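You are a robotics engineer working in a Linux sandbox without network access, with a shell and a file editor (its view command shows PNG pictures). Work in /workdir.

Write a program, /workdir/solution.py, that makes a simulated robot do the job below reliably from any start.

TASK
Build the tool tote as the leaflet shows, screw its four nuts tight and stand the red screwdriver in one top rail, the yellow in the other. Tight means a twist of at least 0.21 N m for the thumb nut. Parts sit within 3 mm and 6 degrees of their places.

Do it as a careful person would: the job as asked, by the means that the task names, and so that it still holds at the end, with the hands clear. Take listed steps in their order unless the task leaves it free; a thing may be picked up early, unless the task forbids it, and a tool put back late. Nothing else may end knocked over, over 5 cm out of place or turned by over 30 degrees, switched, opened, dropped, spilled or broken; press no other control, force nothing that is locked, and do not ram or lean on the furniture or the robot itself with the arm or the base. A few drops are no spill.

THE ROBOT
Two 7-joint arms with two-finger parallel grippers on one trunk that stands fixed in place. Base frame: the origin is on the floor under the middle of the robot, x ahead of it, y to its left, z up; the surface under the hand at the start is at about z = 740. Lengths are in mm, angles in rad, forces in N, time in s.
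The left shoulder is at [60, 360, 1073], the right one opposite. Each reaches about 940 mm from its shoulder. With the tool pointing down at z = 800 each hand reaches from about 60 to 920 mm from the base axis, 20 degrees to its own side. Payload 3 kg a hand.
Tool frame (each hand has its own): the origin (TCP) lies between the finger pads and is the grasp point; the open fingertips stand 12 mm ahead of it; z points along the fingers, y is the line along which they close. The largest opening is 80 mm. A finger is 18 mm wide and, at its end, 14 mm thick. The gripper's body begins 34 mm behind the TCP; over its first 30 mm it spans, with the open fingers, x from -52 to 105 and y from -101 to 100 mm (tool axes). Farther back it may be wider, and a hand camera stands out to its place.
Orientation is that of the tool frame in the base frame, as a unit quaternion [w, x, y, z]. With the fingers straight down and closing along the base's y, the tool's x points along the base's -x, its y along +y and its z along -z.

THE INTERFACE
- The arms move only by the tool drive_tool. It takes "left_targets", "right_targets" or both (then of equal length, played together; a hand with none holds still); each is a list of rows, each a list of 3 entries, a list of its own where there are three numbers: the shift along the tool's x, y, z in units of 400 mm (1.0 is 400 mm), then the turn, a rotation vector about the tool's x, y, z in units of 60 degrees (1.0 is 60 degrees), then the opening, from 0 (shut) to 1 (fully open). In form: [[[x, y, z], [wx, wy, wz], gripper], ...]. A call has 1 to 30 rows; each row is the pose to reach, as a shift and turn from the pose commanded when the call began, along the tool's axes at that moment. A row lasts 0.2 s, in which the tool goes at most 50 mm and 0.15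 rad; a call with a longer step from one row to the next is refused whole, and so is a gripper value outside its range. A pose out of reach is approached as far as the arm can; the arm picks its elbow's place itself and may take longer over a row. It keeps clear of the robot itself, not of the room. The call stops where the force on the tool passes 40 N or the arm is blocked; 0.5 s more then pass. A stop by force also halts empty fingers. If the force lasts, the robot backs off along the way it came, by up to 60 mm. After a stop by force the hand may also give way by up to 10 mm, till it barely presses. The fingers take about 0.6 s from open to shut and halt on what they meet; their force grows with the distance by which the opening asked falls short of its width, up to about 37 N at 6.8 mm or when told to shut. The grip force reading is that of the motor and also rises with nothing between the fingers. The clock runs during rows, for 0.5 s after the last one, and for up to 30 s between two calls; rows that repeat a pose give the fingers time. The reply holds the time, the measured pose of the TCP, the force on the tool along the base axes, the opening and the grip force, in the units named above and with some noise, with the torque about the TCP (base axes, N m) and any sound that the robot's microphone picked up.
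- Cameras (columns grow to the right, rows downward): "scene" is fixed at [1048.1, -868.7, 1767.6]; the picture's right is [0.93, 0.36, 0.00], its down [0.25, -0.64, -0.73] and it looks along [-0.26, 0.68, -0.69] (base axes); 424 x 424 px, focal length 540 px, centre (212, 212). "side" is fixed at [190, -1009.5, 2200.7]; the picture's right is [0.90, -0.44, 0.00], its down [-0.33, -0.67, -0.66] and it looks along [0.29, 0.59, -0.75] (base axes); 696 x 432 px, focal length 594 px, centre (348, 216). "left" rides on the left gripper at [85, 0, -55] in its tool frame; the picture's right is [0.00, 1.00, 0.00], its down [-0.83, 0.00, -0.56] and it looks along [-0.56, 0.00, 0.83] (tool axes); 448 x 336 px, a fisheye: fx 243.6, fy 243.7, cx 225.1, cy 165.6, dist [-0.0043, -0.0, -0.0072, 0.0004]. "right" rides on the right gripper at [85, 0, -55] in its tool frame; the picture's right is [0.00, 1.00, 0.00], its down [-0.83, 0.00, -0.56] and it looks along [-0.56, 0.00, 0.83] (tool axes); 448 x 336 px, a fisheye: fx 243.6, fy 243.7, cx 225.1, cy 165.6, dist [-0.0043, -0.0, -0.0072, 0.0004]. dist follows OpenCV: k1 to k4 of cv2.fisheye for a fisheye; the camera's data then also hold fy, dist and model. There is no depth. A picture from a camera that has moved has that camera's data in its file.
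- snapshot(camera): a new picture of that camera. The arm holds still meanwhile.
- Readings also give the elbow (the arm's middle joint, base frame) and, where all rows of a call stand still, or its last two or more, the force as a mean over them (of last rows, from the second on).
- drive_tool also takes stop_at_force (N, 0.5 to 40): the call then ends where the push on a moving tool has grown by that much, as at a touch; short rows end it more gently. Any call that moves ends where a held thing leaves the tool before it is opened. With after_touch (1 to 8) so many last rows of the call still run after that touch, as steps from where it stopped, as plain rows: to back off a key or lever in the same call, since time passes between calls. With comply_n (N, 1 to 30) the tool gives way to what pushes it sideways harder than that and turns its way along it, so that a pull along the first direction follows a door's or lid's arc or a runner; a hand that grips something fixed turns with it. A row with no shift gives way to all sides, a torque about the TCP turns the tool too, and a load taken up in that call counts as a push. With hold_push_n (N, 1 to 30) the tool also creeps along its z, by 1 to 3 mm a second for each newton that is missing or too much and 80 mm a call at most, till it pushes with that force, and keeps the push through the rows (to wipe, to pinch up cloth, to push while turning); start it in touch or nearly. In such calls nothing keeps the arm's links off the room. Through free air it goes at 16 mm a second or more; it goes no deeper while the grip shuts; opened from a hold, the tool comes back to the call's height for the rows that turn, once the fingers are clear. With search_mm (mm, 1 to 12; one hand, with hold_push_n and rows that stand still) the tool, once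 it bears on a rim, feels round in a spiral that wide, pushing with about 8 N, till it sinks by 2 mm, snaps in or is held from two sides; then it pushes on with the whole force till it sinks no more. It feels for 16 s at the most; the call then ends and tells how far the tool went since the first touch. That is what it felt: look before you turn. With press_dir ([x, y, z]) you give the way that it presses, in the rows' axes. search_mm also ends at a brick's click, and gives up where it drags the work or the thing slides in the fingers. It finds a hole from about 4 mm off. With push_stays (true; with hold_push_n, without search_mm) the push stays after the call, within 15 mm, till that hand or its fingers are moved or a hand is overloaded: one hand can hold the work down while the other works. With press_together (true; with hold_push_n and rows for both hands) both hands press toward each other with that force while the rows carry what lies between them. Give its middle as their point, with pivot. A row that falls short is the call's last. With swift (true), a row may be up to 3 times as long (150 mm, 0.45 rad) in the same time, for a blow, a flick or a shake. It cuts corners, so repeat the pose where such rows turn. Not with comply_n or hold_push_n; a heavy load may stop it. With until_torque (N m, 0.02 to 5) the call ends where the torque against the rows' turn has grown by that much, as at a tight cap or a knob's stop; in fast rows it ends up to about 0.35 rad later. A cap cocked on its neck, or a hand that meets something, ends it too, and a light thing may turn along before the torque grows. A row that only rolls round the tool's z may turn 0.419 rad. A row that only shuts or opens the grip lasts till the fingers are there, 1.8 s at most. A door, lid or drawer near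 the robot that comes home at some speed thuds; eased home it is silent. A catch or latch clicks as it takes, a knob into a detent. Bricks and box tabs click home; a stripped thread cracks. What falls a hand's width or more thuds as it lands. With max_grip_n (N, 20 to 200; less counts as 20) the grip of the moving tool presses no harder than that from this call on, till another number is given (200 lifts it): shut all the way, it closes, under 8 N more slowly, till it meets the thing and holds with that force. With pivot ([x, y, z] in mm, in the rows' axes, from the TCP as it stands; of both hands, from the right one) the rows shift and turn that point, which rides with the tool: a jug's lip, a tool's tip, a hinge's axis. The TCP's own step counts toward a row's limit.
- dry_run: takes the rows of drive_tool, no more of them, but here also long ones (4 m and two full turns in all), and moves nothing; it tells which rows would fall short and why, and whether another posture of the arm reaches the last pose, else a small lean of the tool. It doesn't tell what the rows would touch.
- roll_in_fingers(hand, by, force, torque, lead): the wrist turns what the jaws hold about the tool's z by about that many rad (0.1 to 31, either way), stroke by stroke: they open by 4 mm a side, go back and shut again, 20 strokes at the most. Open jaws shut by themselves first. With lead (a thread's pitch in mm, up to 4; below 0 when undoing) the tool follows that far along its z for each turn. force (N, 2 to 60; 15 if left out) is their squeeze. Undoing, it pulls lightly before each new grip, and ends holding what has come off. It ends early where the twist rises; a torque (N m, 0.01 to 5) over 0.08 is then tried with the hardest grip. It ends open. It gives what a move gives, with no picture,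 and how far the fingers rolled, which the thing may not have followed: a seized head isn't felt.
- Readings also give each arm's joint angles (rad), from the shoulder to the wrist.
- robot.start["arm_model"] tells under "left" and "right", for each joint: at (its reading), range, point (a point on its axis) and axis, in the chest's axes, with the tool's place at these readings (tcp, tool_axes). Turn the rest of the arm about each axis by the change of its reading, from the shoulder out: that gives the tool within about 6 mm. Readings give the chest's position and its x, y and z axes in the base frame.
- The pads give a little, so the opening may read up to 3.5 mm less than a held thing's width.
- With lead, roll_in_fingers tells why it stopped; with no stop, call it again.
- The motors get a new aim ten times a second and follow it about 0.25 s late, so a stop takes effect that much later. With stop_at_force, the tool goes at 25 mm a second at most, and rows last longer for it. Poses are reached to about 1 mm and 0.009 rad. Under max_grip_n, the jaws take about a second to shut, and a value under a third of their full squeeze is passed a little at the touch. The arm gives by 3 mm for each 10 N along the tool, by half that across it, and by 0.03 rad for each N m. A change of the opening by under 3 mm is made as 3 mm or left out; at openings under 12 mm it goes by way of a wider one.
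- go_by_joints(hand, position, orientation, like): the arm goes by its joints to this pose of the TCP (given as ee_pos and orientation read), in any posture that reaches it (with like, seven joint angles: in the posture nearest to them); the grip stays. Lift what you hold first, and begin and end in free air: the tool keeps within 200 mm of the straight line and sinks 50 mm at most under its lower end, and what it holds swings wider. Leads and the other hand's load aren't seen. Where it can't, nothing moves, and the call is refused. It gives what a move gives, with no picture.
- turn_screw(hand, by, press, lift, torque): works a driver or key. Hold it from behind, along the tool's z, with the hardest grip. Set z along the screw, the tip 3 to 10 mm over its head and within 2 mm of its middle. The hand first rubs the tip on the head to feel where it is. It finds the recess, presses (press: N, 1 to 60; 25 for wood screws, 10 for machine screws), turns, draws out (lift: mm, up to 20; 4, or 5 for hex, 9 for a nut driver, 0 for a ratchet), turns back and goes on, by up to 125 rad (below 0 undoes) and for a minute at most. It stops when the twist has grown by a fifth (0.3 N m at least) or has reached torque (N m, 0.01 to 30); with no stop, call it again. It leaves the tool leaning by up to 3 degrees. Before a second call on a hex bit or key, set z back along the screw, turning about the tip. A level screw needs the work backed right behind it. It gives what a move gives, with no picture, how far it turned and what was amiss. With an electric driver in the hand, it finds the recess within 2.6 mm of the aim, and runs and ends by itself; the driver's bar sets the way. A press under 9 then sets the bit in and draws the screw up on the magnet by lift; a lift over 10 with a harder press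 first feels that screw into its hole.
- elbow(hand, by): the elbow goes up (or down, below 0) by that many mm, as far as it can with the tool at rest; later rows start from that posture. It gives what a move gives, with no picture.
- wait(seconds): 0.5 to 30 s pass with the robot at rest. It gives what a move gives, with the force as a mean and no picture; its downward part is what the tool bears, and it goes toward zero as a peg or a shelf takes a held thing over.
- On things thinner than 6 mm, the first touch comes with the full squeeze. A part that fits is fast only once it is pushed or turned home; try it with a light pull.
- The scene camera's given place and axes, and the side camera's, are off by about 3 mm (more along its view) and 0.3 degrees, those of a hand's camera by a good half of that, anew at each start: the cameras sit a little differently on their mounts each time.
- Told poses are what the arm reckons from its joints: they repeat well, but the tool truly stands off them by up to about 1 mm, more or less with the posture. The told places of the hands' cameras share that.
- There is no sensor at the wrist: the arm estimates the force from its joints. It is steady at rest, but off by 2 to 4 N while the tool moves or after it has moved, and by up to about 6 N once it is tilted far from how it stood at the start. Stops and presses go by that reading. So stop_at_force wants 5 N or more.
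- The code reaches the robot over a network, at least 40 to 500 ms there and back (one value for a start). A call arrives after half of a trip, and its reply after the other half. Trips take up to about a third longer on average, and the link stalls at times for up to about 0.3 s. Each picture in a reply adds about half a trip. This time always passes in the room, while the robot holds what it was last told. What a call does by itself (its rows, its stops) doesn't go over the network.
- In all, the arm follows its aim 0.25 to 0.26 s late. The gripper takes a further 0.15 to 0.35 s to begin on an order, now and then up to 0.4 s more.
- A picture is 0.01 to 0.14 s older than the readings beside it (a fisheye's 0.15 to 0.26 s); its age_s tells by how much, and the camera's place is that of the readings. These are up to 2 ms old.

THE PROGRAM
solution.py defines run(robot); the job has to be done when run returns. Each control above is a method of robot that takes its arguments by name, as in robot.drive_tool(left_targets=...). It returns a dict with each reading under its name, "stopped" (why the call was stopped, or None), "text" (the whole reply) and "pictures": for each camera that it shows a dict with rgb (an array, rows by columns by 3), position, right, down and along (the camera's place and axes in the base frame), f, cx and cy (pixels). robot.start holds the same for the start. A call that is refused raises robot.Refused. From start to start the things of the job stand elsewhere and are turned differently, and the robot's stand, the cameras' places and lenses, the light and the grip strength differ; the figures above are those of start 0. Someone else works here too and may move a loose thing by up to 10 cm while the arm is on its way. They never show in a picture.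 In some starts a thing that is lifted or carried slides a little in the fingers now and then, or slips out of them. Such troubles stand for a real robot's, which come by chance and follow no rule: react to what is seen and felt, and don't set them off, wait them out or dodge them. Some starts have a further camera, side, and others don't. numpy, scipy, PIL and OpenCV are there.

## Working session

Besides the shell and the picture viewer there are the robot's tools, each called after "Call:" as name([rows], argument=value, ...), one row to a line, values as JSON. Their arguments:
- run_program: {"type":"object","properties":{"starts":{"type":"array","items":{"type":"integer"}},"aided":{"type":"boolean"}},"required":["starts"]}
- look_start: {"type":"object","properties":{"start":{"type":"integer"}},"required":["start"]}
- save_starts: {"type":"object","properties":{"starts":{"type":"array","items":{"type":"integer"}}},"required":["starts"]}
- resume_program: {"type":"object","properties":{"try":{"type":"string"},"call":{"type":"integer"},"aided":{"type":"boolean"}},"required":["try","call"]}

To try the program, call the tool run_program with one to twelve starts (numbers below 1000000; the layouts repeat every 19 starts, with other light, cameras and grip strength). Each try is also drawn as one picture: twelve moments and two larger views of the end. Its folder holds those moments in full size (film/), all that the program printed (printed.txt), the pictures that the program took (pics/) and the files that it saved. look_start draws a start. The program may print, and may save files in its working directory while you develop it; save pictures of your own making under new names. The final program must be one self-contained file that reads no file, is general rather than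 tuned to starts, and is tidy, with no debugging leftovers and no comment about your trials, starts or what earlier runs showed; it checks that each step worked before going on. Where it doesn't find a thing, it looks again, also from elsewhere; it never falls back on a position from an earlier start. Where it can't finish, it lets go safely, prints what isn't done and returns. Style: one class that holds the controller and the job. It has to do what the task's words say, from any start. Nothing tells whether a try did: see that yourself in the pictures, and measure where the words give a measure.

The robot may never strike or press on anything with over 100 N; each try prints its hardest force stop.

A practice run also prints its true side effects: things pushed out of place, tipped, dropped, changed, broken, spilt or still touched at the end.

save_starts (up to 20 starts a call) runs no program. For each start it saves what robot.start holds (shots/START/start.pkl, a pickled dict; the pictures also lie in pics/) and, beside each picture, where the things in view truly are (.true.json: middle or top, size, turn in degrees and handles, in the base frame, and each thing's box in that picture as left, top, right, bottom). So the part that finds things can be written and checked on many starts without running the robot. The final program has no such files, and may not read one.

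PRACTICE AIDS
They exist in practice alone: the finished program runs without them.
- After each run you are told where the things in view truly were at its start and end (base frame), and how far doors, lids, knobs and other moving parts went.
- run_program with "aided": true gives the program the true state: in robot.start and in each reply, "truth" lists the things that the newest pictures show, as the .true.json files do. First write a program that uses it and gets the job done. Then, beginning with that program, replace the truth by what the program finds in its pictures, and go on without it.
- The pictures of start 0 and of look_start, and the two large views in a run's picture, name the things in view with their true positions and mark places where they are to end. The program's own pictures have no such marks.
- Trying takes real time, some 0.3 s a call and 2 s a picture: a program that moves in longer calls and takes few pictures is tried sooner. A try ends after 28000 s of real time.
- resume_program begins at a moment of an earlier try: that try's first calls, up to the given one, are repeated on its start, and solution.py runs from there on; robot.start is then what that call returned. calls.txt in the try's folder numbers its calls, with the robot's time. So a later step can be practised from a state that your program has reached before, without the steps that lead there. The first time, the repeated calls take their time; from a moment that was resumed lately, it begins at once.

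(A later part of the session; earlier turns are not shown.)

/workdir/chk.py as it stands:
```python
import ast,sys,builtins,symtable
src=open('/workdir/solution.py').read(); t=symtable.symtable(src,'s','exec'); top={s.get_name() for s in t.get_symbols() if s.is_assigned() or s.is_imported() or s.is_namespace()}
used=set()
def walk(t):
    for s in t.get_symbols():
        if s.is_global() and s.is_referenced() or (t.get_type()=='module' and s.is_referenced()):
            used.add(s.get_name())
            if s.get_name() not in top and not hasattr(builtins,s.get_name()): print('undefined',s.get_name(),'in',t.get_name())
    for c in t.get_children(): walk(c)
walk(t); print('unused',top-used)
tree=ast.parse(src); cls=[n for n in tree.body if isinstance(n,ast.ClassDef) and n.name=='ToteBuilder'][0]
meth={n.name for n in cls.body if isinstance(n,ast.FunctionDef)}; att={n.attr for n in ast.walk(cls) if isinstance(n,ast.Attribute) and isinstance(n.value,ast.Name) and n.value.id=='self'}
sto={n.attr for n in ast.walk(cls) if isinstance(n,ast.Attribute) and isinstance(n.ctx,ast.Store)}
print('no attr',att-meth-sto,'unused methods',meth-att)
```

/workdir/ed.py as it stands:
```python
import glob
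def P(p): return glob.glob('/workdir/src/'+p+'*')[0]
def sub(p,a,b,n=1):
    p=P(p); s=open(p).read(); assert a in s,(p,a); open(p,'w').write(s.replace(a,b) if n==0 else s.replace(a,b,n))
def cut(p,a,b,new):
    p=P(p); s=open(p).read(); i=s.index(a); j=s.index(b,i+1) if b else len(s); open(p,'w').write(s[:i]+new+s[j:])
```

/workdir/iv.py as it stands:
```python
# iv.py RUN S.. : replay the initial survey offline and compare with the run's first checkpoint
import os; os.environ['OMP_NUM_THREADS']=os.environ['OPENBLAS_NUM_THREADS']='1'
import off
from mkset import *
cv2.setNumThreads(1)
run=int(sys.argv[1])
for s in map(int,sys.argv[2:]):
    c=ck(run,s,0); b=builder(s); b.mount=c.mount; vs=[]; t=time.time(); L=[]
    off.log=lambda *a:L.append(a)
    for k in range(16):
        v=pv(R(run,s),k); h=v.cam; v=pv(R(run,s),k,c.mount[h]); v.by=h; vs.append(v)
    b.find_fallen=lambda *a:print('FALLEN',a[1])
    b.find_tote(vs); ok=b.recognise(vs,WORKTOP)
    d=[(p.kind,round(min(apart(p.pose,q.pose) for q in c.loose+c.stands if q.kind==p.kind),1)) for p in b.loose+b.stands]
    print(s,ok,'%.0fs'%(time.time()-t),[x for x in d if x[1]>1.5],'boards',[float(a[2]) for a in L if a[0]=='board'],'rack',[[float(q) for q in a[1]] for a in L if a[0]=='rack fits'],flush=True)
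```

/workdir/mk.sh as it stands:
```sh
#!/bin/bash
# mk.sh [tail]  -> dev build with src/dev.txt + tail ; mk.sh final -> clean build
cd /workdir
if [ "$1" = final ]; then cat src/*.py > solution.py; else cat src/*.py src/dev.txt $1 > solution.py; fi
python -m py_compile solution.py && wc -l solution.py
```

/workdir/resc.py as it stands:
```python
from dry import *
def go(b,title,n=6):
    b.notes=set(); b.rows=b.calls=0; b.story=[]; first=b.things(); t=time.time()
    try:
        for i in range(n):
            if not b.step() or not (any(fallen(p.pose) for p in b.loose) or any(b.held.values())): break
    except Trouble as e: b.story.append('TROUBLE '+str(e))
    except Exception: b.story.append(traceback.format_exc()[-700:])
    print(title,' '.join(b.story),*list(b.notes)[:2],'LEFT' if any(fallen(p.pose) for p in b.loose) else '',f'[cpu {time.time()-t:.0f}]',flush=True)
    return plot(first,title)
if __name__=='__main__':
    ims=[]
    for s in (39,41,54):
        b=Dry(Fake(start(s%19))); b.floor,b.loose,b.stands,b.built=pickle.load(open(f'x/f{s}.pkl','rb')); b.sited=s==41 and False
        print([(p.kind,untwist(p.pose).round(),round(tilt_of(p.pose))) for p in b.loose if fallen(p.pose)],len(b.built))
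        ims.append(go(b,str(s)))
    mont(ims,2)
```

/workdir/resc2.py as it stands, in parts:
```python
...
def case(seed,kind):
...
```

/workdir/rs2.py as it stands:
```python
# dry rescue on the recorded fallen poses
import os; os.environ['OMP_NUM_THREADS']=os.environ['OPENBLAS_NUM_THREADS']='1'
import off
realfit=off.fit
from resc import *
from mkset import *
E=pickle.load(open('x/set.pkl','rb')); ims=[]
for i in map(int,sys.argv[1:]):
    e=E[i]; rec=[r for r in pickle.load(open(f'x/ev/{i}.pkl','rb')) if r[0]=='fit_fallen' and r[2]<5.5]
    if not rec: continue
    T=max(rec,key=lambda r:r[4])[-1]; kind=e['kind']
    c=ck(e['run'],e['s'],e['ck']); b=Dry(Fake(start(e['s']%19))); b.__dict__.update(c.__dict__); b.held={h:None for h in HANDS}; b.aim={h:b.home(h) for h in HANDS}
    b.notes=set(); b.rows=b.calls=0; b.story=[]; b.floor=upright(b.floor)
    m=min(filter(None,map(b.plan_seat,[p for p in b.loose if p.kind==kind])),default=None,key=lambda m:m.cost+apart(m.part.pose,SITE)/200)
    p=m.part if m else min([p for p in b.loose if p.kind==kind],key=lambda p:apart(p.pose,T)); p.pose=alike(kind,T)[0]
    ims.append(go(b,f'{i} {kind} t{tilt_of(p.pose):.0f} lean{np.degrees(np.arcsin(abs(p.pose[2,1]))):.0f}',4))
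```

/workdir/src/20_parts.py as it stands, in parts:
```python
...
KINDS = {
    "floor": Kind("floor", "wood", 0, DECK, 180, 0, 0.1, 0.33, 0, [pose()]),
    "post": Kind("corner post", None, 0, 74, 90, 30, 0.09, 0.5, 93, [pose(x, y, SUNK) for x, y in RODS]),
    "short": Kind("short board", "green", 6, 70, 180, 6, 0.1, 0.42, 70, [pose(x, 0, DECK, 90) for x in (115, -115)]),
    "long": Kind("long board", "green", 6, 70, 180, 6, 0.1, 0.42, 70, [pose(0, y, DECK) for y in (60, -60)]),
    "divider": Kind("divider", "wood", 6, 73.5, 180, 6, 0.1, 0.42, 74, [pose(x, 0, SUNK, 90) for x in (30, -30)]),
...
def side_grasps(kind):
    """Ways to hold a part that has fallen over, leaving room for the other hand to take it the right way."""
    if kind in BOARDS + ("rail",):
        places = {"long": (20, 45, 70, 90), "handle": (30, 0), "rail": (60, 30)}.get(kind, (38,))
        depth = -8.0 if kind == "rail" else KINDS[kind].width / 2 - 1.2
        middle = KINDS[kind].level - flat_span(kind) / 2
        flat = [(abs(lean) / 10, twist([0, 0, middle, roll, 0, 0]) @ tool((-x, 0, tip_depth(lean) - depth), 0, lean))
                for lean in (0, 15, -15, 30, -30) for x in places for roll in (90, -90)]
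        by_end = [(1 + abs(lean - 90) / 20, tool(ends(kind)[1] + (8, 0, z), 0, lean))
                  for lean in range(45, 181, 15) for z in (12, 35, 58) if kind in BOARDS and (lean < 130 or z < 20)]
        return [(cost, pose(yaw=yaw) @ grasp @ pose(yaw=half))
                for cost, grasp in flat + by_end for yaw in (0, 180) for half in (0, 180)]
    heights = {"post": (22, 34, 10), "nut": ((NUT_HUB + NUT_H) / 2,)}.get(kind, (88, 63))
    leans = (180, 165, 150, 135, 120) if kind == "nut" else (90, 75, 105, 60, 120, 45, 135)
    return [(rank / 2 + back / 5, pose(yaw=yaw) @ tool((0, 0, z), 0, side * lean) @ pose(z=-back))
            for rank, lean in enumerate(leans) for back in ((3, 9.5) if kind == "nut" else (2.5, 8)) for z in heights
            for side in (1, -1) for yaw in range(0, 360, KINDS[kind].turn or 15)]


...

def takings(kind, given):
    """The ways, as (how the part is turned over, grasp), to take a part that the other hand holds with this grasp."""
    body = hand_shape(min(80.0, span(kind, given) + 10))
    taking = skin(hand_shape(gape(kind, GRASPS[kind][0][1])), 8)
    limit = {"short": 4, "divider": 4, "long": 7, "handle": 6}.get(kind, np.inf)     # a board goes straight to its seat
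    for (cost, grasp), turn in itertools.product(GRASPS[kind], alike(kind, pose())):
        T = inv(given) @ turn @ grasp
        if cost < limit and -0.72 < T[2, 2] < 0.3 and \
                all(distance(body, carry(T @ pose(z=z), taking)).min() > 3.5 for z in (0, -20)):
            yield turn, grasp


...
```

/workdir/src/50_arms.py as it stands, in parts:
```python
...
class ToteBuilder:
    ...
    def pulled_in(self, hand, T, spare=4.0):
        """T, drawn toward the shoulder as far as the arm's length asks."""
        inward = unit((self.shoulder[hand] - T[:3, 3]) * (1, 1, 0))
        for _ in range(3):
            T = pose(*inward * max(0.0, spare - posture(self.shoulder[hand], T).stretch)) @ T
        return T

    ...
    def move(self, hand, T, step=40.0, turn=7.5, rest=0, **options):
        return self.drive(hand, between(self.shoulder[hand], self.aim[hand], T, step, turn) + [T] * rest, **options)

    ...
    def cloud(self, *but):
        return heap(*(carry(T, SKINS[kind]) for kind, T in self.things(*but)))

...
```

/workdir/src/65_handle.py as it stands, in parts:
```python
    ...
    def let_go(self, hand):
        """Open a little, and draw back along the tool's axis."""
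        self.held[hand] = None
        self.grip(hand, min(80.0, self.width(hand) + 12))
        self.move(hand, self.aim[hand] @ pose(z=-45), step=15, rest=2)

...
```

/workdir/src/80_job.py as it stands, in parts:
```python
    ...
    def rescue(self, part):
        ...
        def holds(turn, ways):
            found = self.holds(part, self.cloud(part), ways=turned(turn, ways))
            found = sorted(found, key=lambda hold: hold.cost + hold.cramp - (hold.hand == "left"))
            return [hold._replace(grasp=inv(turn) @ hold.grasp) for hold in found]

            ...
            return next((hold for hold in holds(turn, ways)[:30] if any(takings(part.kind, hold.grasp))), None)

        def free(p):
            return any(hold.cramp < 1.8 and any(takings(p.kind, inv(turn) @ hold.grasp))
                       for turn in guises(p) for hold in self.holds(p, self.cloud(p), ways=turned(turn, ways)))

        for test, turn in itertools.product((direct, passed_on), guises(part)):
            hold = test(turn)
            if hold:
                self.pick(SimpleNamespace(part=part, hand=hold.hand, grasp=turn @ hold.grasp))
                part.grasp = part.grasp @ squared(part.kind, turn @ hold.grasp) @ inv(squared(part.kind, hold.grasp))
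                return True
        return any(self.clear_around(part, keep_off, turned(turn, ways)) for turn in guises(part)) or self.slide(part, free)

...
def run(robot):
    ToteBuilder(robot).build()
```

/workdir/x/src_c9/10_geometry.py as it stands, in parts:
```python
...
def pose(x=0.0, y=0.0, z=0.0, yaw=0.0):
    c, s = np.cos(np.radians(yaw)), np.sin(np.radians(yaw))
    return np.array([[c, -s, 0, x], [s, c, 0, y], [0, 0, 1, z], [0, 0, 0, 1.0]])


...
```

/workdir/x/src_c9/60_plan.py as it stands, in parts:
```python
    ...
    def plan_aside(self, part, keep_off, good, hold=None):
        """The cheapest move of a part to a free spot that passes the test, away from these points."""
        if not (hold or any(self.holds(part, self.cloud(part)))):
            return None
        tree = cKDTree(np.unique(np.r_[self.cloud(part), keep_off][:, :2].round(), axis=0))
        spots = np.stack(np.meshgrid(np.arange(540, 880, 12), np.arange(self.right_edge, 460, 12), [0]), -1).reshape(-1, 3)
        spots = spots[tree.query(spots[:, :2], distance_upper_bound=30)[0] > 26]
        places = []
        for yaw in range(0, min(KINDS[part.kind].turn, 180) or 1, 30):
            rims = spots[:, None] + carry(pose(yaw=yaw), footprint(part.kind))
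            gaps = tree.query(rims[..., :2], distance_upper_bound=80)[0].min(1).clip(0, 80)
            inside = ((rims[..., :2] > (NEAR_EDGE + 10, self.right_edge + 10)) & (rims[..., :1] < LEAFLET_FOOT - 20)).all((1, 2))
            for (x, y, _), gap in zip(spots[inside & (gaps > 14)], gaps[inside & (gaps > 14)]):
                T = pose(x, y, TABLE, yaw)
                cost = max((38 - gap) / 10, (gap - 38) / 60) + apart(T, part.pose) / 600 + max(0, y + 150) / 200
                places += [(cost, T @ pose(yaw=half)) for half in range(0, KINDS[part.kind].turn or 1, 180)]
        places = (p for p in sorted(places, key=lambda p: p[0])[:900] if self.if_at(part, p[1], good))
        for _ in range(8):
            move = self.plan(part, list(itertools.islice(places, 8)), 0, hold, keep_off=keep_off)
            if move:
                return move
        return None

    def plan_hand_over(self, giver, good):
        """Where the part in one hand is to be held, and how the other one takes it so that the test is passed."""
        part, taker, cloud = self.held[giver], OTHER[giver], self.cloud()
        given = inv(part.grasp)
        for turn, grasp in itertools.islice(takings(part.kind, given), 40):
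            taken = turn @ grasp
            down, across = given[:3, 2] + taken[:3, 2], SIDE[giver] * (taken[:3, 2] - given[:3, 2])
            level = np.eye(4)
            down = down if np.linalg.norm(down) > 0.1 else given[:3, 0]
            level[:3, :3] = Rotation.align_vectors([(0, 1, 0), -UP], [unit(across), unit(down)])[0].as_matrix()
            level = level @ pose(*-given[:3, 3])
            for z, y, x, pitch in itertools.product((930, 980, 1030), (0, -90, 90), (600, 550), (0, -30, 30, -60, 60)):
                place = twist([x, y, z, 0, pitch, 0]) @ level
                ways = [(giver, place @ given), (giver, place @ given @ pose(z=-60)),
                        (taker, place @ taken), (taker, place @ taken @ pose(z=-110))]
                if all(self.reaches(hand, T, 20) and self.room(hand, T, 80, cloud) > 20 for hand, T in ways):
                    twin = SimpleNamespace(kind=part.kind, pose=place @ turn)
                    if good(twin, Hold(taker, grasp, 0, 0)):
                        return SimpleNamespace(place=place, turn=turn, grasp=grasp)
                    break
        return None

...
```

```bash
cd /workdir && cat > t.py <<'EOF'
from ed import *
sub('20','def takings(kind, given):','def takings(kind, given, gap=4.5):')
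sub('20','.min() > 3.5 for z in (0, -20)):','.min() > gap for z in (0, -20)):')
sub('60','itertools.islice(takings(part.kind, given), 40)','itertools.islice(takings(part.kind, given, 2.5), 40)')
sub('60','''        if not (hold or any(self.holds(part, self.cloud(part)))):
            return None
''','''        if not (hold.grasp[2, 2] < -0.5 if hold else any(self.holds(part, self.cloud(part)))):
            return None
''')
sub('60','''        places = []
        for yaw in range(0, min(KINDS[part.kind].turn, 180) or 1, 30):''','''        if hold:
            spots = spots[np.linalg.norm((spots - self.shoulder[hold.hand])[:, :2], axis=1) < 800 - 110 * (1 + hold.grasp[2, 2])]
        places = []
        for yaw in range(0, min(KINDS[part.kind].turn, 180) or 1, 30):''')
sub('60','< 800 - 110 * (1 + hold.grasp[2, 2])]','< 800]')
EOF
python t.py; export OMP_NUM_THREADS=1 OPENBLAS_NUM_THREADS=1; (timeout 550 python resc2.py 0 14 nut > x/o1 2>&1 & (python rs2.py 23 27 31 35 40 42 29;  timeout 400 python resc2.py 4 12 rail post) > x/o2 2>&1; wait; cat x/o1 x/o2 | cut -c1-200)
```

```text
nut0 L16 t180 nuL>/180 HANDOVER REACH right -4 33 ['HANDOVER'] let_go set_down  [cpu 63]
nut1 L8 t180 nuR>/180 HANDOVER  [cpu 99]
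nut2 L15 t90 poR> nuR>/135 HANDOVER  [cpu 1]
nut3 L15 t90 slide-nuR100 nuR>/120 HANDOVER  [cpu 48]
nut4 L13 t180 nuL>/180 HANDOVER  [cpu 58]
nut5 L12 t180 nuR>/180 HANDOVER  [cpu 72]
nut6 L8 t180 nuL>/180 HANDOVER  [cpu 49]
nut7 L17 t180 nuR>/180 HANDOVER  [cpu 54]
nut8 L13 t90 nuR>/135 HANDOVER  [cpu 22]
23 divider t85 lean55 diL>/93 HANDOVER <1>  [cpu 1]
27 divider t87 lean73 diL>/90 HANDOVER <1>  [cpu 0]
31 divider t180 lean0 diL>/150 HANDOVER <4>  [cpu 0]
35 handle t88 lean81 haL>/90 HANDOVER <27>  [cpu 1]
40 long t80 lean69 loL>/90 HANDOVER <11>  [cpu 0]
42 divider t179 lean1 diL>/150 HANDOVER <3>  [cpu 0]
29 post t68 lean3 poL>/90 HANDOVER  [cpu 1]
rail4 L13 t90 raL>/90 HANDOVER  [cpu 1]
rail5 L12 t90 raR>/90 HANDOVER  [cpu 2]
rail6 L8 t90 raR>/90 HANDOVER  [cpu 3]
rail7 L17 t90 raL>/90 HANDOVER  [cpu 1]
rail8 L13 t90 raR>/90 HANDOVER  [cpu 15]
rail9 L8 t90 raR>/90 HANDOVER  [cpu 4]
rail10 L14 t90 raL>/90 HANDOVER  [cpu 1]
rail11 L2 t90 raR>/90 HANDOVER  [cpu 1]
post4 L13 t90 poL>/75 HANDOVER  [cpu 2]
post5 L12 t90 poR>/90 HANDOVER  [cpu 1]
post6 L8 t90 poR>/90 HANDOVER  [cpu 1]
post7 L17 t90 poR>/90 HANDOVER  [cpu 1]
post8 L13 t90 poL>/90 HANDOVER  [cpu 1]
post9 L8 t90 poR>/90 HANDOVER  [cpu 1]
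post10 L14 t90 poR> poR>/90 HANDOVER  [cpu 1]
post11 L2 t90 poR>/90 HANDOVER  [cpu 1]
```

```bash
cd /workdir && cat > t.py <<'EOF'
from ed import *
sub('65','self.move(hand, self.aim[hand] @ pose(z=-45), step=15, rest=2)','self.move(hand, self.pulled_in(hand, self.aim[hand] @ pose(z=-45), 0), step=15, rest=2)')
EOF
python t.py; cat > t2.py <<'EOF'
import os; os.environ['OMP_NUM_THREADS']=os.environ['OPENBLAS_NUM_THREADS']='1'
from resc2 import *
import cProfile,pstats
cProfile.run("case(4,'nut')",'x/prof'); pstats.Stats('x/prof').sort_stats('cumtime').print_stats(14)
EOF
python t2.py | cut -c1-130 | tail -22
```

```text
         20538096 function calls (20524460 primitive calls) in 65.073 seconds

   Ordered by: cumulative time
   List reduced from 358 to 14 due to restriction <14>

   ncalls  tottime  percall  cumtime  percall filename:lineno(function)
        1    0.000    0.000   65.146   65.146 {built-in method builtins.exec}
        1    0.000    0.000   65.146   65.146 <string>:1(<module>)
        1    0.003    0.003   65.146   65.146 /workdir/resc2.py:3(case)
        5    0.000    0.000   65.138   13.028 <string>:2353(step)
        1    0.000    0.000   64.776   64.776 /workdir/resc.py:2(go)
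        2    0.000    0.000   64.217   32.108 <string>:2301(go_on_with)
       33    0.191    0.006   63.368    1.920 <string>:1725(plan_aside)
       17    0.006    0.000   63.310    3.724 <string>:2306(onward)
        1    0.009    0.009   62.540   62.540 <string>:1750(plan_hand_over)
    18391    0.076    0.000   53.940    0.003 <string>:1638(way_cost)
    21239    9.171    0.000   51.788    0.002 <string>:1260(room)
      233    0.326    0.001   50.076    0.215 <string>:1663(plan)
   425751   19.676    0.000   19.676    0.000 {method 'reduce' of 'numpy.ufunc' objects}
    49224    8.070    0.000   13.536    0.000 <string>:158(distance)
```

```bash
cd /workdir && cat > t.py <<'EOF'
from ed import *
sub('20','''    leans = (180, 165, 150, 135, 120) if kind == "nut" else (90, 75, 105, 60, 120, 45, 135)''','''    leans = (150, 135, 165, 120, 180) if kind == "nut" else (90, 75, 105, 60, 120, 45, 135)''')
sub('20','''for back in ((3, 9.5) if kind == "nut" else (2.5, 8))''','''for back in ((3, 9.5, 12.5) if kind == "nut" else (2.5, 8))''')
EOF
python t.py; export OMP_NUM_THREADS=1 OPENBLAS_NUM_THREADS=1; (timeout 250 python resc2.py 0 5 nut > x/o1 2>&1 & timeout 250 python resc2.py 5 10 nut > x/o2 2>&1; wait; cat x/o1 x/o2 | cut -c1-200); for d in runs/023_start* runs/022_start*; do echo $d $(stat -c %y $d/log.txt | cut -c12-19) $(grep "^== ck" $d/log.txt | tail -1); done
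```

```text
nut0 L16 t180 nuR>/165 HANDOVER  [cpu 20]
nut1 L8 t180 nuL>/150 HANDOVER  [cpu 45]
nut2 L15 t90 poR> nuR>/135 HANDOVER  [cpu 2]
nut3 L15 t90 slide-nuR100 nuR>/120 HANDOVER  [cpu 49]
nut4 L13 t180 nuR>/150 HANDOVER  [cpu 36]
nut5 L12 t180 nuR>/150 HANDOVER  [cpu 42]
nut6 L8 t180 nuL>/150 HANDOVER  [cpu 29]
nut7 L17 t180 nuR>/150 HANDOVER  [cpu 30]
nut8 L13 t90 nuR>/135 HANDOVER  [cpu 21]
nut9 L8 t180 nuL>/150 HANDOVER  [cpu 45]
runs/023_start0 19:27:26 == ck25 call 608 t=1173.3 built 10 cpu 144
runs/023_start10 19:37:02 == ck27 call 974 t=1692.4 built 10 cpu 269
runs/023_start12 19:14:43 == ck9 call 380 t=828.9 built 4 cpu 128
runs/023_start13 19:36:21 == ck23 call 820 t=1710.6 built 10 cpu 258
runs/023_start16 19:20:46 == ck20 call 544 t=966.8 built 10 cpu 91
runs/023_start2 20:03:58 == ck24 call 1043 t=2128.1 built 10 cpu 238
runs/023_start3 19:20:14 == ck17 call 581 t=928.6 built 10 cpu 84
runs/023_start6 19:45:44 == ck22 call 924 t=1812.5 built 8 cpu 226
runs/023_start7 19:32:35 == ck19 call 753 t=1489.8 built 10 cpu 275
runs/023_start9 19:26:31 == ck20 call 664 t=1149.5 built 9 cpu 65
runs/022_start39 18:02:37 == ck3 call 515 t=1154.2 built 0 cpu 344
runs/022_start42 18:12:18 == ck24 call 645 t=1124.3 built 19 cpu 65
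runs/022_start43 18:22:07 == ck29 call 780 t=1552.7 built 19 cpu 101
runs/022_start47 18:30:00 == ck30 call 842 t=1784.5 built 19 cpu 126
runs/022_start54 18:15:43 == ck24 call 672 t=1341.8 built 19 cpu 82
runs/022_start58 18:31:54 == ck21 call 473 t=835.6 built 10 cpu 93
runs/022_start59 17:59:03 == ck18 call 527 t=945.9 built 10 cpu 79
runs/022_start60 17:50:01 == ck10 call 329 t=619.3 built 3 cpu 113
runs/022_start61 18:15:15 == ck24 call 664 t=1227.3 built 19 cpu 68
runs/022_start62 18:25:47 == ck28 call 744 t=1609.1 built 19 cpu 106
```

```bash
cd /workdir && cp -r src x/src_c10 && (echo "DROP = dict(post=.2,rail=.45,nut=.3,red=.45,yellow=.45,short=.06,long=.06,divider=.06,handle=.1); UNTIL = None"; cat x/full.txt x/quick.txt x/drop.txt) > x/tmp.txt; ./mk.sh x/tmp.txt; python chk.py; export OMP_NUM_THREADS=1 OPENBLAS_NUM_THREADS=1; python dry.py 0 > x/o1 2>&1 & python dry.py 14; wait; cat x/o1
```

```text
2516 solution.py
unused {'run', 'side_grasps', 'grasps'}
no attr set() unused methods {'build', '__init__'}
14 poL poR poR raR> DRAG(630,-30,90|0) poR PULL-70 nuR>/35$12 PULL70 .. raR raR nuR [84] nuR [120] nuR [120] nuR>/10$5 nuR [69] reR <15> yeR <15> [849s cpu 20]
0 poR poL poR/5 poL/10 slide-raR25 raR>/5$5 slide-ra00 PULL-40 slide-raR79 raR> PULL-40 nuR>/30$11 PULL80 DRAG(650,10,110|4) .. raR raR/5$5 nuR [123] nuR [123] nuR [102] nuR>/10$5 nuR [54] reR <10> yeR <35> [937s cpu 36]
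```

Call:
run_program(starts=[77,78,80,81,84,87,90,91,93,94], aided=true)

```text
start 77: the program ran to its end; ended at 1795 s after 1043 calls; force stops 0; side effects: none; picture: runs/024_start77/film.png
truly, at the start (base frame, mm): tote floor middle [730.0, 50.0, 793.0], turned -90.0 degrees; slotted corner post middle [873.0, -6.0, 777.0], turned -22.0 degrees; slotted corner post middle [588.0, -264.0, 777.0], turned 173.0 degrees; slotted corner post middle [605.0, -75.0, 777.0], turned 81.0 degrees; slotted corner post middle [824.0, -373.0, 777.0], turned 2.0 degrees; long side board middle [722.0, 360.0, 781.0], turned -99.0 degrees; short end board middle [586.0, 311.0, 781.0], turned -99.0 degrees; notched divider middle [648.0, 299.0, 783.0], turned -99.0 degrees; long side board middle [784.0, 350.0, 781.0], turned -99.0 degrees; short end board middle [609.0, 449.0, 781.0], turned -99.0 degrees; notched divider middle [671.0, 441.0, 783.0], turned -99.0 degrees; handle board middle [846.0, 340.0, 820.0], turned -99.0 degrees; top rail middle [757.0, -147.0, 745.0], turned -87.0 degrees; short screwdriver middle [942.0, -349.0, 812.0], turned -102.0 degrees; top rail middle [779.0, -276.0, 745.0], turned -93.0 degrees; short screwdriver middle [960.0, -264.0, 812.0], turned -102.0 degrees
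truly, at the end (base frame, mm): tote floor middle [652.0, -46.0, 793.0], turned -99.0 degrees; slotted corner post middle [729.0, 59.0, 791.0], turned 81.0 degrees; slotted corner post middle [576.0, -151.0, 791.0], turned 170.0 degrees; slotted corner post middle [610.0, 77.0, 791.0], turned 80.0 degrees; slotted corner post middle [694.0, -169.0, 791.0], turned 81.0 degrees; long side board middle [593.0, -38.0, 793.0], turned -99.0 degrees; short end board middle [635.0, -159.0, 793.0], turned 171.0 degrees; notched divider middle [648.0, -76.0, 791.0], turned 171.0 degrees; long side board middle [712.0, -54.0, 793.0], turned 81.0 degrees; short end board middle [669.0, 67.0, 793.0], turned 172.0 degrees; notched divider middle [657.0, -16.0, 791.0], turned 171.0 degrees; handle board middle [652.0, -46.0, 828.0], turned -99.0 degrees; top rail middle [636.0, -150.0, 833.0], turned -99.0 degrees; short screwdriver middle [637.0, -144.0, 845.0], turned -36.0 degrees; top rail middle [668.0, 57.0, 833.0], turned 81.0 degrees; short screwdriver middle [667.0, 52.0, 845.0], turned -126.0 degrees

start 78: the program ran to its end; ended at 1863 s after 952 calls; force stops 0; side effects: none; picture: runs/024_start78/film.png
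truly, at the start (base frame, mm): tote floor middle [815.0, 77.0, 793.0], turned 96.0 degrees; slotted corner post middle [652.0, 104.0, 777.0], turned 80.0 degrees; slotted corner post middle [610.0, 24.0, 777.0], turned 129.0 degrees; slotted corner post middle [650.0, -73.0, 777.0], turned -15.0 degrees; slotted corner post middle [638.0, -421.0, 777.0], turned 25.0 degrees; long side board middle [707.0, 398.0, 781.0], turned -81.0 degrees; short end board middle [593.0, 310.0, 781.0], turned -81.0 degrees; notched divider middle [656.0, 317.0, 783.0], turned -81.0 degrees; long side board middle [770.0, 408.0, 781.0], turned -81.0 degrees; short end board middle [572.0, 448.0, 781.0], turned -81.0 degrees; notched divider middle [634.0, 460.0, 783.0], turned -81.0 degrees; handle board middle [832.0, 417.0, 820.0], turned -81.0 degrees; top rail middle [665.0, -166.0, 745.0], turned 90.0 degrees; short screwdriver middle [876.0, -301.0, 812.0], turned -91.0 degrees; top rail middle [719.0, -238.0, 745.0], turned -91.0 degrees; short screwdriver middle [878.0, -213.0, 812.0], turned -91.0 degrees
truly, at the end (base frame, mm): tote floor middle [638.0, -32.0, 793.0], turned 87.0 degrees; slotted corner post middle [693.0, -149.0, 791.0], turned 87.0 degrees; slotted corner post middle [584.0, 87.0, 791.0], turned 87.0 degrees; slotted corner post middle [573.0, -143.0, 791.0], turned -1.0 degrees; slotted corner post middle [704.0, 81.0, 791.0], turned 88.0 degrees; long side board middle [699.0, -34.0, 793.0], turned -93.0 degrees; short end board middle [644.0, 83.0, 793.0], turned -3.0 degrees; notched divider middle [640.0, -1.0, 791.0], turned -3.0 degrees; long side board middle [578.0, -27.0, 793.0], turned -93.0 degrees; short end board middle [633.0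, -146.0, 793.0], turned -3.0 degrees; notched divider middle [637.0, -61.0, 791.0], turned -2.0 degrees; handle board middle [638.0, -31.0, 828.0], turned -93.0 degrees; top rail middle [634.0, -135.0, 833.0], turned -93.0 degrees; short screwdriver middle [635.0, -131.0, 845.0], turned -62.0 degrees; top rail middle [643.0, 72.0, 833.0], turned 87.0 degrees; short screwdriver middle [644.0, 67.0, 845.0], turned -123.0 degrees

start 80: the program ran to its end; ended at 1658 s after 970 calls; force stops 0; side effects: none; picture: runs/024_start80/film.png
truly, at the start (base frame, mm): tote floor middle [754.0, 63.0, 793.0], turned 11.0 degrees; slotted corner post middle [576.0, -373.0, 777.0], turned -108.0 degrees; slotted corner post middle [716.0, -361.0, 777.0], turned -43.0 degrees; slotted corner post middle [604.0, -237.0, 777.0], turned 97.0 degrees; slotted corner post middle [808.0, -94.0, 777.0], turned 13.0 degrees; long side board middle [737.0, 348.0, 781.0], turned -99.0 degrees; short end board middle [602.0, 298.0, 781.0], turned -99.0 degrees; notched divider middle [664.0, 287.0, 783.0], turned -99.0 degrees; long side board middle [799.0, 338.0, 781.0], turned -99.0 degrees; short end board middle [623.0, 437.0, 781.0], turned -99.0 degrees; notched divider middle [686.0, 429.0, 783.0], turned -99.0 degrees; handle board middle [861.0, 329.0, 820.0], turned -99.0 degrees; top rail middle [555.0, -51.0, 745.0], turned -180.0 degrees; short screwdriver middle [858.0, -337.0, 812.0], turned -100.0 degrees; top rail middle [712.0, -220.0, 745.0], turned -135.0 degrees; short screwdriver middle [874.0, -250.0, 812.0], turned -100.0 degrees
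truly, at the end (base frame, mm): tote floor middle [639.0, -14.0, 793.0], turned 84.0 degrees; slotted corner post middle [591.0, 106.0, 791.0], turned -96.0 degrees; slotted corner post middle [710.0, 95.0, 791.0], turned -5.0 degrees; slotted corner post middle [568.0, -123.0, 791.0], turned 175.0 degrees; slotted corner post middle [687.0, -134.0, 791.0], turned 84.0 degrees; long side board middle [698.0, -20.0, 793.0], turned -96.0 degrees; short end board middle [650.0, 100.0, 793.0], turned 174.0 degrees; notched divider middle [636.0, -44.0, 791.0], turned 174.0 degrees; long side board middle [579.0, -9.0, 793.0], turned 84.0 degrees; short end board middle [629.0, -128.0, 793.0], turned 175.0 degrees; notched divider middle [642.0, 16.0, 791.0], turned 175.0 degrees; handle board middle [639.0, -14.0, 828.0], turned 85.0 degrees; top rail middle [629.0, -118.0, 833.0], turned -96.0 degrees; short screwdriver middle [629.0, -113.0, 845.0], turned -60.0 degrees; top rail middle [650.0, 90.0, 833.0], turned 84.0 degrees; short screwdriver middle [965.0, -22.0, 754.0], turned -171.0 degrees

start 81: the program ran to its end; ended at 2216 s after 1107 calls; force stops 0; side effects: none; picture: runs/024_start81/film.png
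truly, at the start (base frame, mm): tote floor middle [790.0, 95.0, 793.0], turned 93.0 degrees; slotted corner post middle [618.0, -79.0, 777.0], turned -35.0 degrees; slotted corner post middle [632.0, 31.0, 777.0], turned 164.0 degrees; slotted corner post middle [637.0, -257.0, 777.0], turned 117.0 degrees; slotted corner post middle [717.0, -250.0, 777.0], turned -78.0 degrees; long side board middle [722.0, 425.0, 781.0], turned -88.0 degrees; short end board middle [597.0, 352.0, 781.0], turned -88.0 degrees; notched divider middle [661.0, 352.0, 783.0], turned -88.0 degrees; long side board middle [785.0, 427.0, 781.0], turned -88.0 degrees; short end board middle [594.0, 492.0, 781.0], turned -88.0 degrees; notched divider middle [657.0, 496.0, 783.0], turned -88.0 degrees; handle board middle [848.0, 429.0, 820.0], turned -88.0 degrees; top rail middle [762.0, -92.0, 745.0], turned 89.0 degrees; short screwdriver middle [889.0, -263.0, 812.0], turned -97.0 degrees; top rail middle [763.0, -172.0, 745.0], turned -90.0 degrees; short screwdriver middle [899.0, -176.0, 812.0], turned -97.0 degrees
truly, at the end (base frame, mm): tote floor middle [639.0, 9.0, 793.0], turned 97.0 degrees; slotted corner post middle [593.0, -113.0, 791.0], turned 8.0 degrees; slotted corner post middle [565.0, 116.0, 791.0], turned 98.0 degrees; slotted corner post middle [712.0, -98.0, 791.0], turned -173.0 degrees; slotted corner post middle [684.0, 130.0, 791.0], turned -83.0 degrees; long side board middle [580.0, 1.0, 793.0], turned -83.0 degrees; short end board middle [653.0, -105.0, 793.0], turned -173.0 degrees; notched divider middle [635.0, 39.0, 791.0], turned -173.0 degrees; long side board middle [698.0, 17.0, 793.0], turned 97.0 degrees; short end board middle [624.0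, 123.0, 793.0], turned -173.0 degrees; notched divider middle [643.0, -21.0, 791.0], turned -173.0 degrees; handle board middle [638.0, 9.0, 828.0], turned -83.0 degrees; top rail middle [626.0, 112.0, 833.0], turned 97.0 degrees; short screwdriver middle [651.0, -89.0, 845.0], turned -64.0 degrees; top rail middle [652.0, -94.0, 833.0], turned -83.0 degrees; short screwdriver middle [627.0, 107.0, 845.0], turned -119.0 degrees

start 84: the program ran to its end; ended at 2046 s after 1118 calls; force stops 0; side effects: none; picture: runs/024_start84/film.png
truly, at the start (base frame, mm): tote floor middle [736.0, 52.0, 793.0], turned -89.0 degrees; slotted corner post middle [611.0, -176.0, 777.0], turned -24.0 degrees; slotted corner post middle [650.0, -284.0, 777.0], turned -35.0 degrees; slotted corner post middle [903.0, -133.0, 777.0], turned 110.0 degrees; slotted corner post middle [618.0, -472.0, 777.0], turned 133.0 degrees; long side board middle [744.0, 372.0, 781.0], turned -77.0 degrees; short end board middle [636.0, 276.0, 781.0], turned -77.0 degrees; notched divider middle [698.0, 288.0, 783.0], turned -77.0 degrees; long side board middle [805.0, 385.0, 781.0], turned -77.0 degrees; short end board middle [605.0, 413.0, 781.0], turned -77.0 degrees; notched divider middle [667.0, 428.0, 783.0], turned -77.0 degrees; handle board middle [867.0, 399.0, 820.0], turned -77.0 degrees; top rail middle [744.0, -187.0, 745.0], turned -103.0 degrees; short screwdriver middle [951.0, -326.0, 812.0], turned -92.0 degrees; top rail middle [906.0, -450.0, 745.0], turned -88.0 degrees; short screwdriver middle [953.0, -238.0, 812.0], turned -92.0 degrees
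truly, at the end (base frame, mm): tote floor middle [637.0, 14.0, 793.0], turned -83.0 degrees; slotted corner post middle [711.0, -92.0, 791.0], turned 7.0 degrees; slotted corner post middle [592.0, -107.0, 791.0], turned 9.0 degrees; slotted corner post middle [682.0, 136.0, 791.0], turned -173.0 degrees; slotted corner post middle [563.0, 121.0, 791.0], turned 97.0 degrees; long side board middle [578.0, 8.0, 793.0], turned -83.0 degrees; short end board middle [651.0, -99.0, 793.0], turned 7.0 degrees; notched divider middle [641.0, -15.0, 791.0], turned 7.0 degrees; long side board middle [697.0, 22.0, 793.0], turned -83.0 degrees; short end board middle [622.0, 128.0, 793.0], turned 7.0 degrees; notched divider middle [666.0, 356.0, 763.0], turned -77.0 degrees; handle board middle [637.0, 14.0, 828.0], turned -83.0 degrees; top rail middle [650.0, -88.0, 833.0], turned -83.0 degrees; short screwdriver middle [650.0, -84.0, 845.0], turned -9.0 degrees; top rail middle [623.0, 118.0, 833.0], turned 97.0 degrees; short screwdriver middle [624.0, 113.0, 845.0], turned -100.0 degrees

start 87: the program ran to its end; ended at 2055 s after 1116 calls; force stops 0; side effects: tote driver yellow on the floor; picture: runs/024_start87/film.png
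truly, at the start (base frame, mm): tote floor middle [758.0, 44.0, 793.0], turned 176.0 degrees; slotted corner post middle [577.0, -143.0, 777.0], turned -82.0 degrees; slotted corner post middle [662.0, -325.0, 777.0], turned 31.0 degrees; slotted corner post middle [584.0, -85.0, 777.0], turned 176.0 degrees; slotted corner post middle [726.0, -328.0, 777.0], turned 35.0 degrees; long side board middle [718.0, 333.0, 781.0], turned -74.0 degrees; short end board middle [616.0, 231.0, 781.0], turned -74.0 degrees; notched divider middle [677.0, 246.0, 783.0], turned -74.0 degrees; long side board middle [779.0, 350.0, 781.0], turned -74.0 degrees; short end board middle [578.0, 366.0, 781.0], turned -74.0 degrees; notched divider middle [638.0, 385.0, 783.0], turned -74.0 degrees; handle board middle [839.0, 367.0, 820.0], turned -74.0 degrees; top rail middle [757.0, -140.0, 745.0], turned 109.0 degrees; short screwdriver middle [861.0, -343.0, 812.0], turned -114.0 degrees; top rail middle [711.0, -242.0, 745.0], turned -88.0 degrees; short screwdriver middle [896.0, -263.0, 812.0], turned -114.0 degrees
truly, at the end (base frame, mm): tote floor middle [641.0, -35.0, 793.0], turned -94.0 degrees; slotted corner post middle [573.0, -145.0, 791.0], turned -4.0 degrees; slotted corner post middle [589.0, 85.0, 791.0], turned -4.0 degrees; slotted corner post middle [692.0, -153.0, 791.0], turned -94.0 degrees; slotted corner post middle [709.0, 76.0, 791.0], turned 86.0 degrees; long side board middle [700.0, -39.0, 793.0], turned -94.0 degrees; short end board middle [632.0, -149.0, 793.0], turned -4.0 degrees; notched divider middle [639.0, -64.0, 791.0], turned -4.0 degrees; long side board middle [581.0, -31.0, 793.0], turned 86.0 degrees; short end board middle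 [648.0, 80.0, 793.0], turned -4.0 degrees; notched divider middle [643.0, -5.0, 791.0], turned -4.0 degrees; handle board middle [641.0, -34.0, 828.0], turned -94.0 degrees; top rail middle [633.0, -138.0, 833.0], turned -94.0 degrees; short screwdriver middle [633.0, -133.0, 845.0], turned -9.0 degrees; top rail middle [648.0, 70.0, 833.0], turned 86.0 degrees; short screwdriver middle [67.0, 963.0, 14.0], turned 4.0 degrees

start 90: the program ran to its end; ended at 2117 s after 1037 calls; force stops 0; side effects: none; picture: runs/024_start90/film.png
truly, at the start (base frame, mm): tote floor middle [788.0, -76.0, 793.0], turned -101.0 degrees; slotted corner post middle [574.0, 94.0, 777.0], turned 155.0 degrees; slotted corner post middle [558.0, -257.0, 777.0], turned 177.0 degrees; slotted corner post middle [617.0, -288.0, 777.0], turned 73.0 degrees; slotted corner post middle [567.0, -376.0, 777.0], turned 168.0 degrees; long side board middle [738.0, 299.0, 781.0], turned -101.0 degrees; short end board middle [601.0, 253.0, 781.0], turned -101.0 degrees; notched divider middle [663.0, 240.0, 783.0], turned -101.0 degrees; long side board middle [800.0, 287.0, 781.0], turned -101.0 degrees; short end board middle [627.0, 391.0, 781.0], turned -101.0 degrees; notched divider middle [689.0, 381.0, 783.0], turned -101.0 degrees; handle board middle [862.0, 276.0, 820.0], turned -101.0 degrees; top rail middle [573.0, -54.0, 745.0], turned 12.0 degrees; short screwdriver middle [736.0, -452.0, 812.0], turned -116.0 degrees; top rail middle [803.0, -283.0, 745.0], turned -84.0 degrees; short screwdriver middle [775.0, -373.0, 812.0], turned -116.0 degrees
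truly, at the end (base frame, mm): tote floor middle [638.0, -21.0, 793.0], turned -86.0 degrees; slotted corner post middle [571.0, 90.0, 791.0], turned -177.0 degrees; slotted corner post middle [706.0, -132.0, 791.0], turned -86.0 degrees; slotted corner post middle [586.0, -140.0, 791.0], turned 94.0 degrees; slotted corner post middle [690.0, 98.0, 791.0], turned -176.0 degrees; long side board middle [578.0, -24.0, 793.0], turned -86.0 degrees; short end board middle [646.0, -136.0, 793.0], turned -176.0 degrees; notched divider middle [640.0, -51.0, 791.0], turned -176.0 degrees; long side board middle [698.0, -17.0, 793.0], turned 94.0 degrees; short end board middle [630.0, 93.0, 793.0], turned -176.0 degrees; notched divider middle [636.0, 9.0, 791.0], turned -176.0 degrees; handle board middle [639.0, -21.0, 828.0], turned -86.0 degrees; top rail middle [632.0, 82.0, 833.0], turned 94.0 degrees; short screwdriver middle [645.0, -120.0, 845.0], turned -52.0 degrees; top rail middle [645.0, -125.0, 833.0], turned -86.0 degrees; short screwdriver middle [633.0, 76.0, 845.0], turned -172.0 degrees

start 91: the program ran to its end; ended at 1453 s after 853 calls; force stops 0; side effects: none; picture: runs/024_start91/film.png
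truly, at the start (base frame, mm): tote floor middle [705.0, 18.0, 793.0], turned -86.0 degrees; slotted corner post middle [761.0, -348.0, 777.0], turned -98.0 degrees; slotted corner post middle [580.0, -133.0, 777.0], turned -79.0 degrees; slotted corner post middle [864.0, -149.0, 777.0], turned -126.0 degrees; slotted corner post middle [672.0, -407.0, 777.0], turned -94.0 degrees; long side board middle [742.0, 342.0, 781.0], turned -78.0 degrees; short end board middle [634.0, 247.0, 781.0], turned -78.0 degrees; notched divider middle [696.0, 259.0, 783.0], turned -78.0 degrees; long side board middle [803.0, 356.0, 781.0], turned -78.0 degrees; short end board middle [604.0, 384.0, 781.0], turned -78.0 degrees; notched divider middle [665.0, 399.0, 783.0], turned -78.0 degrees; handle board middle [865.0, 369.0, 820.0], turned -78.0 degrees; top rail middle [735.0, -191.0, 745.0], turned 79.0 degrees; short screwdriver middle [929.0, -360.0, 812.0], turned -96.0 degrees; top rail middle [723.0, -282.0, 745.0], turned -89.0 degrees; short screwdriver middle [939.0, -272.0, 812.0], turned -96.0 degrees
truly, at the end (base frame, mm): tote floor middle [623.0, 6.0, 793.0], turned -94.0 degrees; slotted corner post middle [675.0, -112.0, 791.0], turned -94.0 degrees; slotted corner post middle [571.0, 126.0, 791.0], turned -94.0 degrees; slotted corner post middle [691.0, 117.0, 791.0], turned -4.0 degrees; slotted corner post middle [555.0, -104.0, 791.0], turned -93.0 degrees; long side board middle [563.0, 12.0, 793.0], turned -94.0 degrees; short end board middle [615.0, -108.0, 793.0], turned -4.0 degrees; notched divider middle [621.0, -23.0, 791.0], turned -4.0 degrees; long side board middle [684.0, 2.0, 793.0], turned -94.0 degrees; short end board middle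 [631.0, 121.0, 793.0], turned -4.0 degrees; notched divider middle [626.0, 37.0, 791.0], turned -4.0 degrees; handle board middle [623.0, 7.0, 828.0], turned -94.0 degrees; top rail middle [631.0, 110.0, 833.0], turned 86.0 degrees; short screwdriver middle [616.0, -92.0, 845.0], turned -26.0 degrees; top rail middle [615.0, -97.0, 833.0], turned -94.0 degrees; short screwdriver middle [631.0, 106.0, 845.0], turned -130.0 degrees

start 93: the program ran to its end; ended at 970 s after 613 calls; force stops 0; side effects: none; picture: runs/024_start93/film.png
truly, at the start (base frame, mm): tote floor middle [721.0, 8.0, 793.0], turned -179.0 degrees; slotted corner post middle [707.0, -123.0, 777.0], turned 54.0 degrees; slotted corner post middle [606.0, -451.0, 777.0], turned -60.0 degrees; slotted corner post middle [851.0, -151.0, 777.0], turned -134.0 degrees; slotted corner post middle [573.0, -181.0, 777.0], turned 145.0 degrees; long side board middle [729.0, 297.0, 781.0], turned -85.0 degrees; short end board middle [610.0, 217.0, 781.0], turned -85.0 degrees; notched divider middle [673.0, 220.0, 783.0], turned -85.0 degrees; long side board middle [792.0, 303.0, 781.0], turned -85.0 degrees; short end board middle [598.0, 356.0, 781.0], turned -85.0 degrees; notched divider middle [660.0, 364.0, 783.0], turned -85.0 degrees; handle board middle [855.0, 308.0, 820.0], turned -85.0 degrees; top rail middle [716.0, -205.0, 745.0], turned 85.0 degrees; short screwdriver middle [890.0, -399.0, 812.0], turned -85.0 degrees; top rail middle [700.0, -300.0, 745.0], turned -89.0 degrees; short screwdriver middle [883.0, -312.0, 812.0], turned -85.0 degrees
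truly, at the end (base frame, mm): tote floor middle [614.0, -51.0, 793.0], turned -89.0 degrees; slotted corner post middle [675.0, -166.0, 791.0], turned 91.0 degrees; slotted corner post middle [552.0, 63.0, 791.0], turned 0.0 degrees; slotted corner post middle [673.0, 64.0, 791.0], turned 1.0 degrees; slotted corner post middle [556.0, -167.0, 795.0], turned -60.0 degrees; long side board middle [729.0, 297.0, 781.0], turned -85.0 degrees; short end board middle [586.0, 168.0, 760.0], turned -23.0 degrees; notched divider middle [673.0, 220.0, 783.0], turned -85.0 degrees; long side board middle [792.0, 303.0, 781.0], turned -85.0 degrees; short end board middle [597.0, 359.0, 781.0], turned -85.0 degrees; notched divider middle [660.0, 364.0, 783.0], turned -85.0 degrees; handle board middle [855.0, 308.0, 820.0], turned -85.0 degrees; top rail middle [815.0, -453.0, 745.0], turned 60.0 degrees; short screwdriver middle [890.0, -399.0, 812.0], turned -85.0 degrees; top rail middle [762.0, -299.0, 745.0], turned -90.0 degrees; short screwdriver middle [883.0, -312.0, 812.0], turned -85.0 degrees

start 94: the program ran to its end; ended at 1722 s after 880 calls; force stops 0; side effects: tote driver yellow on the floor; picture: runs/024_start94/film.png
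truly, at the start (base frame, mm): tote floor middle [764.0, 81.0, 793.0], turned 173.0 degrees; slotted corner post middle [581.0, 46.0, 777.0], turned 176.0 degrees; slotted corner post middle [788.0, -73.0, 777.0], turned 67.0 degrees; slotted corner post middle [579.0, -5.0, 777.0], turned -82.0 degrees; slotted corner post middle [622.0, -398.0, 777.0], turned 131.0 degrees; long side board middle [742.0, 354.0, 781.0], turned -81.0 degrees; short end board middle [628.0, 265.0, 781.0], turned -81.0 degrees; notched divider middle [691.0, 273.0, 783.0], turned -81.0 degrees; long side board middle [804.0, 364.0, 781.0], turned -81.0 degrees; short end board middle [606.0, 403.0, 781.0], turned -81.0 degrees; notched divider middle [668.0, 415.0, 783.0], turned -81.0 degrees; handle board middle [866.0, 375.0, 820.0], turned -81.0 degrees; top rail middle [733.0, -161.0, 745.0], turned 85.0 degrees; short screwdriver middle [776.0, -339.0, 812.0], turned -73.0 degrees; top rail middle [900.0, -382.0, 745.0], turned -82.0 degrees; short screwdriver middle [750.0, -255.0, 812.0], turned -73.0 degrees
truly, at the end (base frame, mm): tote floor middle [611.0, 14.0, 793.0], turned -89.0 degrees; slotted corner post middle [669.0, 131.0, 791.0], turned 91.0 degrees; slotted corner post middle [673.0, -99.0, 791.0], turned -179.0 degrees; slotted corner post middle [549.0, 128.0, 791.0], turned -89.0 degrees; slotted corner post middle [554.0, -102.0, 791.0], turned -89.0 degrees; long side board middle [671.0, 16.0, 793.0], turned -89.0 degrees; short end board middle [609.0, 129.0, 793.0], turned 1.0 degrees; notched divider middle [611.0, 44.0, 791.0], turned 1.0 degrees; long side board middle [551.0, 14.0, 793.0], turned -89.0 degrees; short end board middle [613.0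, -101.0, 793.0], turned 1.0 degrees; notched divider middle [612.0, -16.0, 791.0], turned 1.0 degrees; handle board middle [611.0, 14.0, 828.0], turned -89.0 degrees; top rail middle [609.0, 118.0, 833.0], turned 91.0 degrees; short screwdriver middle [609.0, 113.0, 845.0], turned 167.0 degrees; top rail middle [612.0, -90.0, 833.0], turned -89.0 degrees; short screwdriver middle [104.0, -149.0, 14.0], turned -120.0 degrees
```

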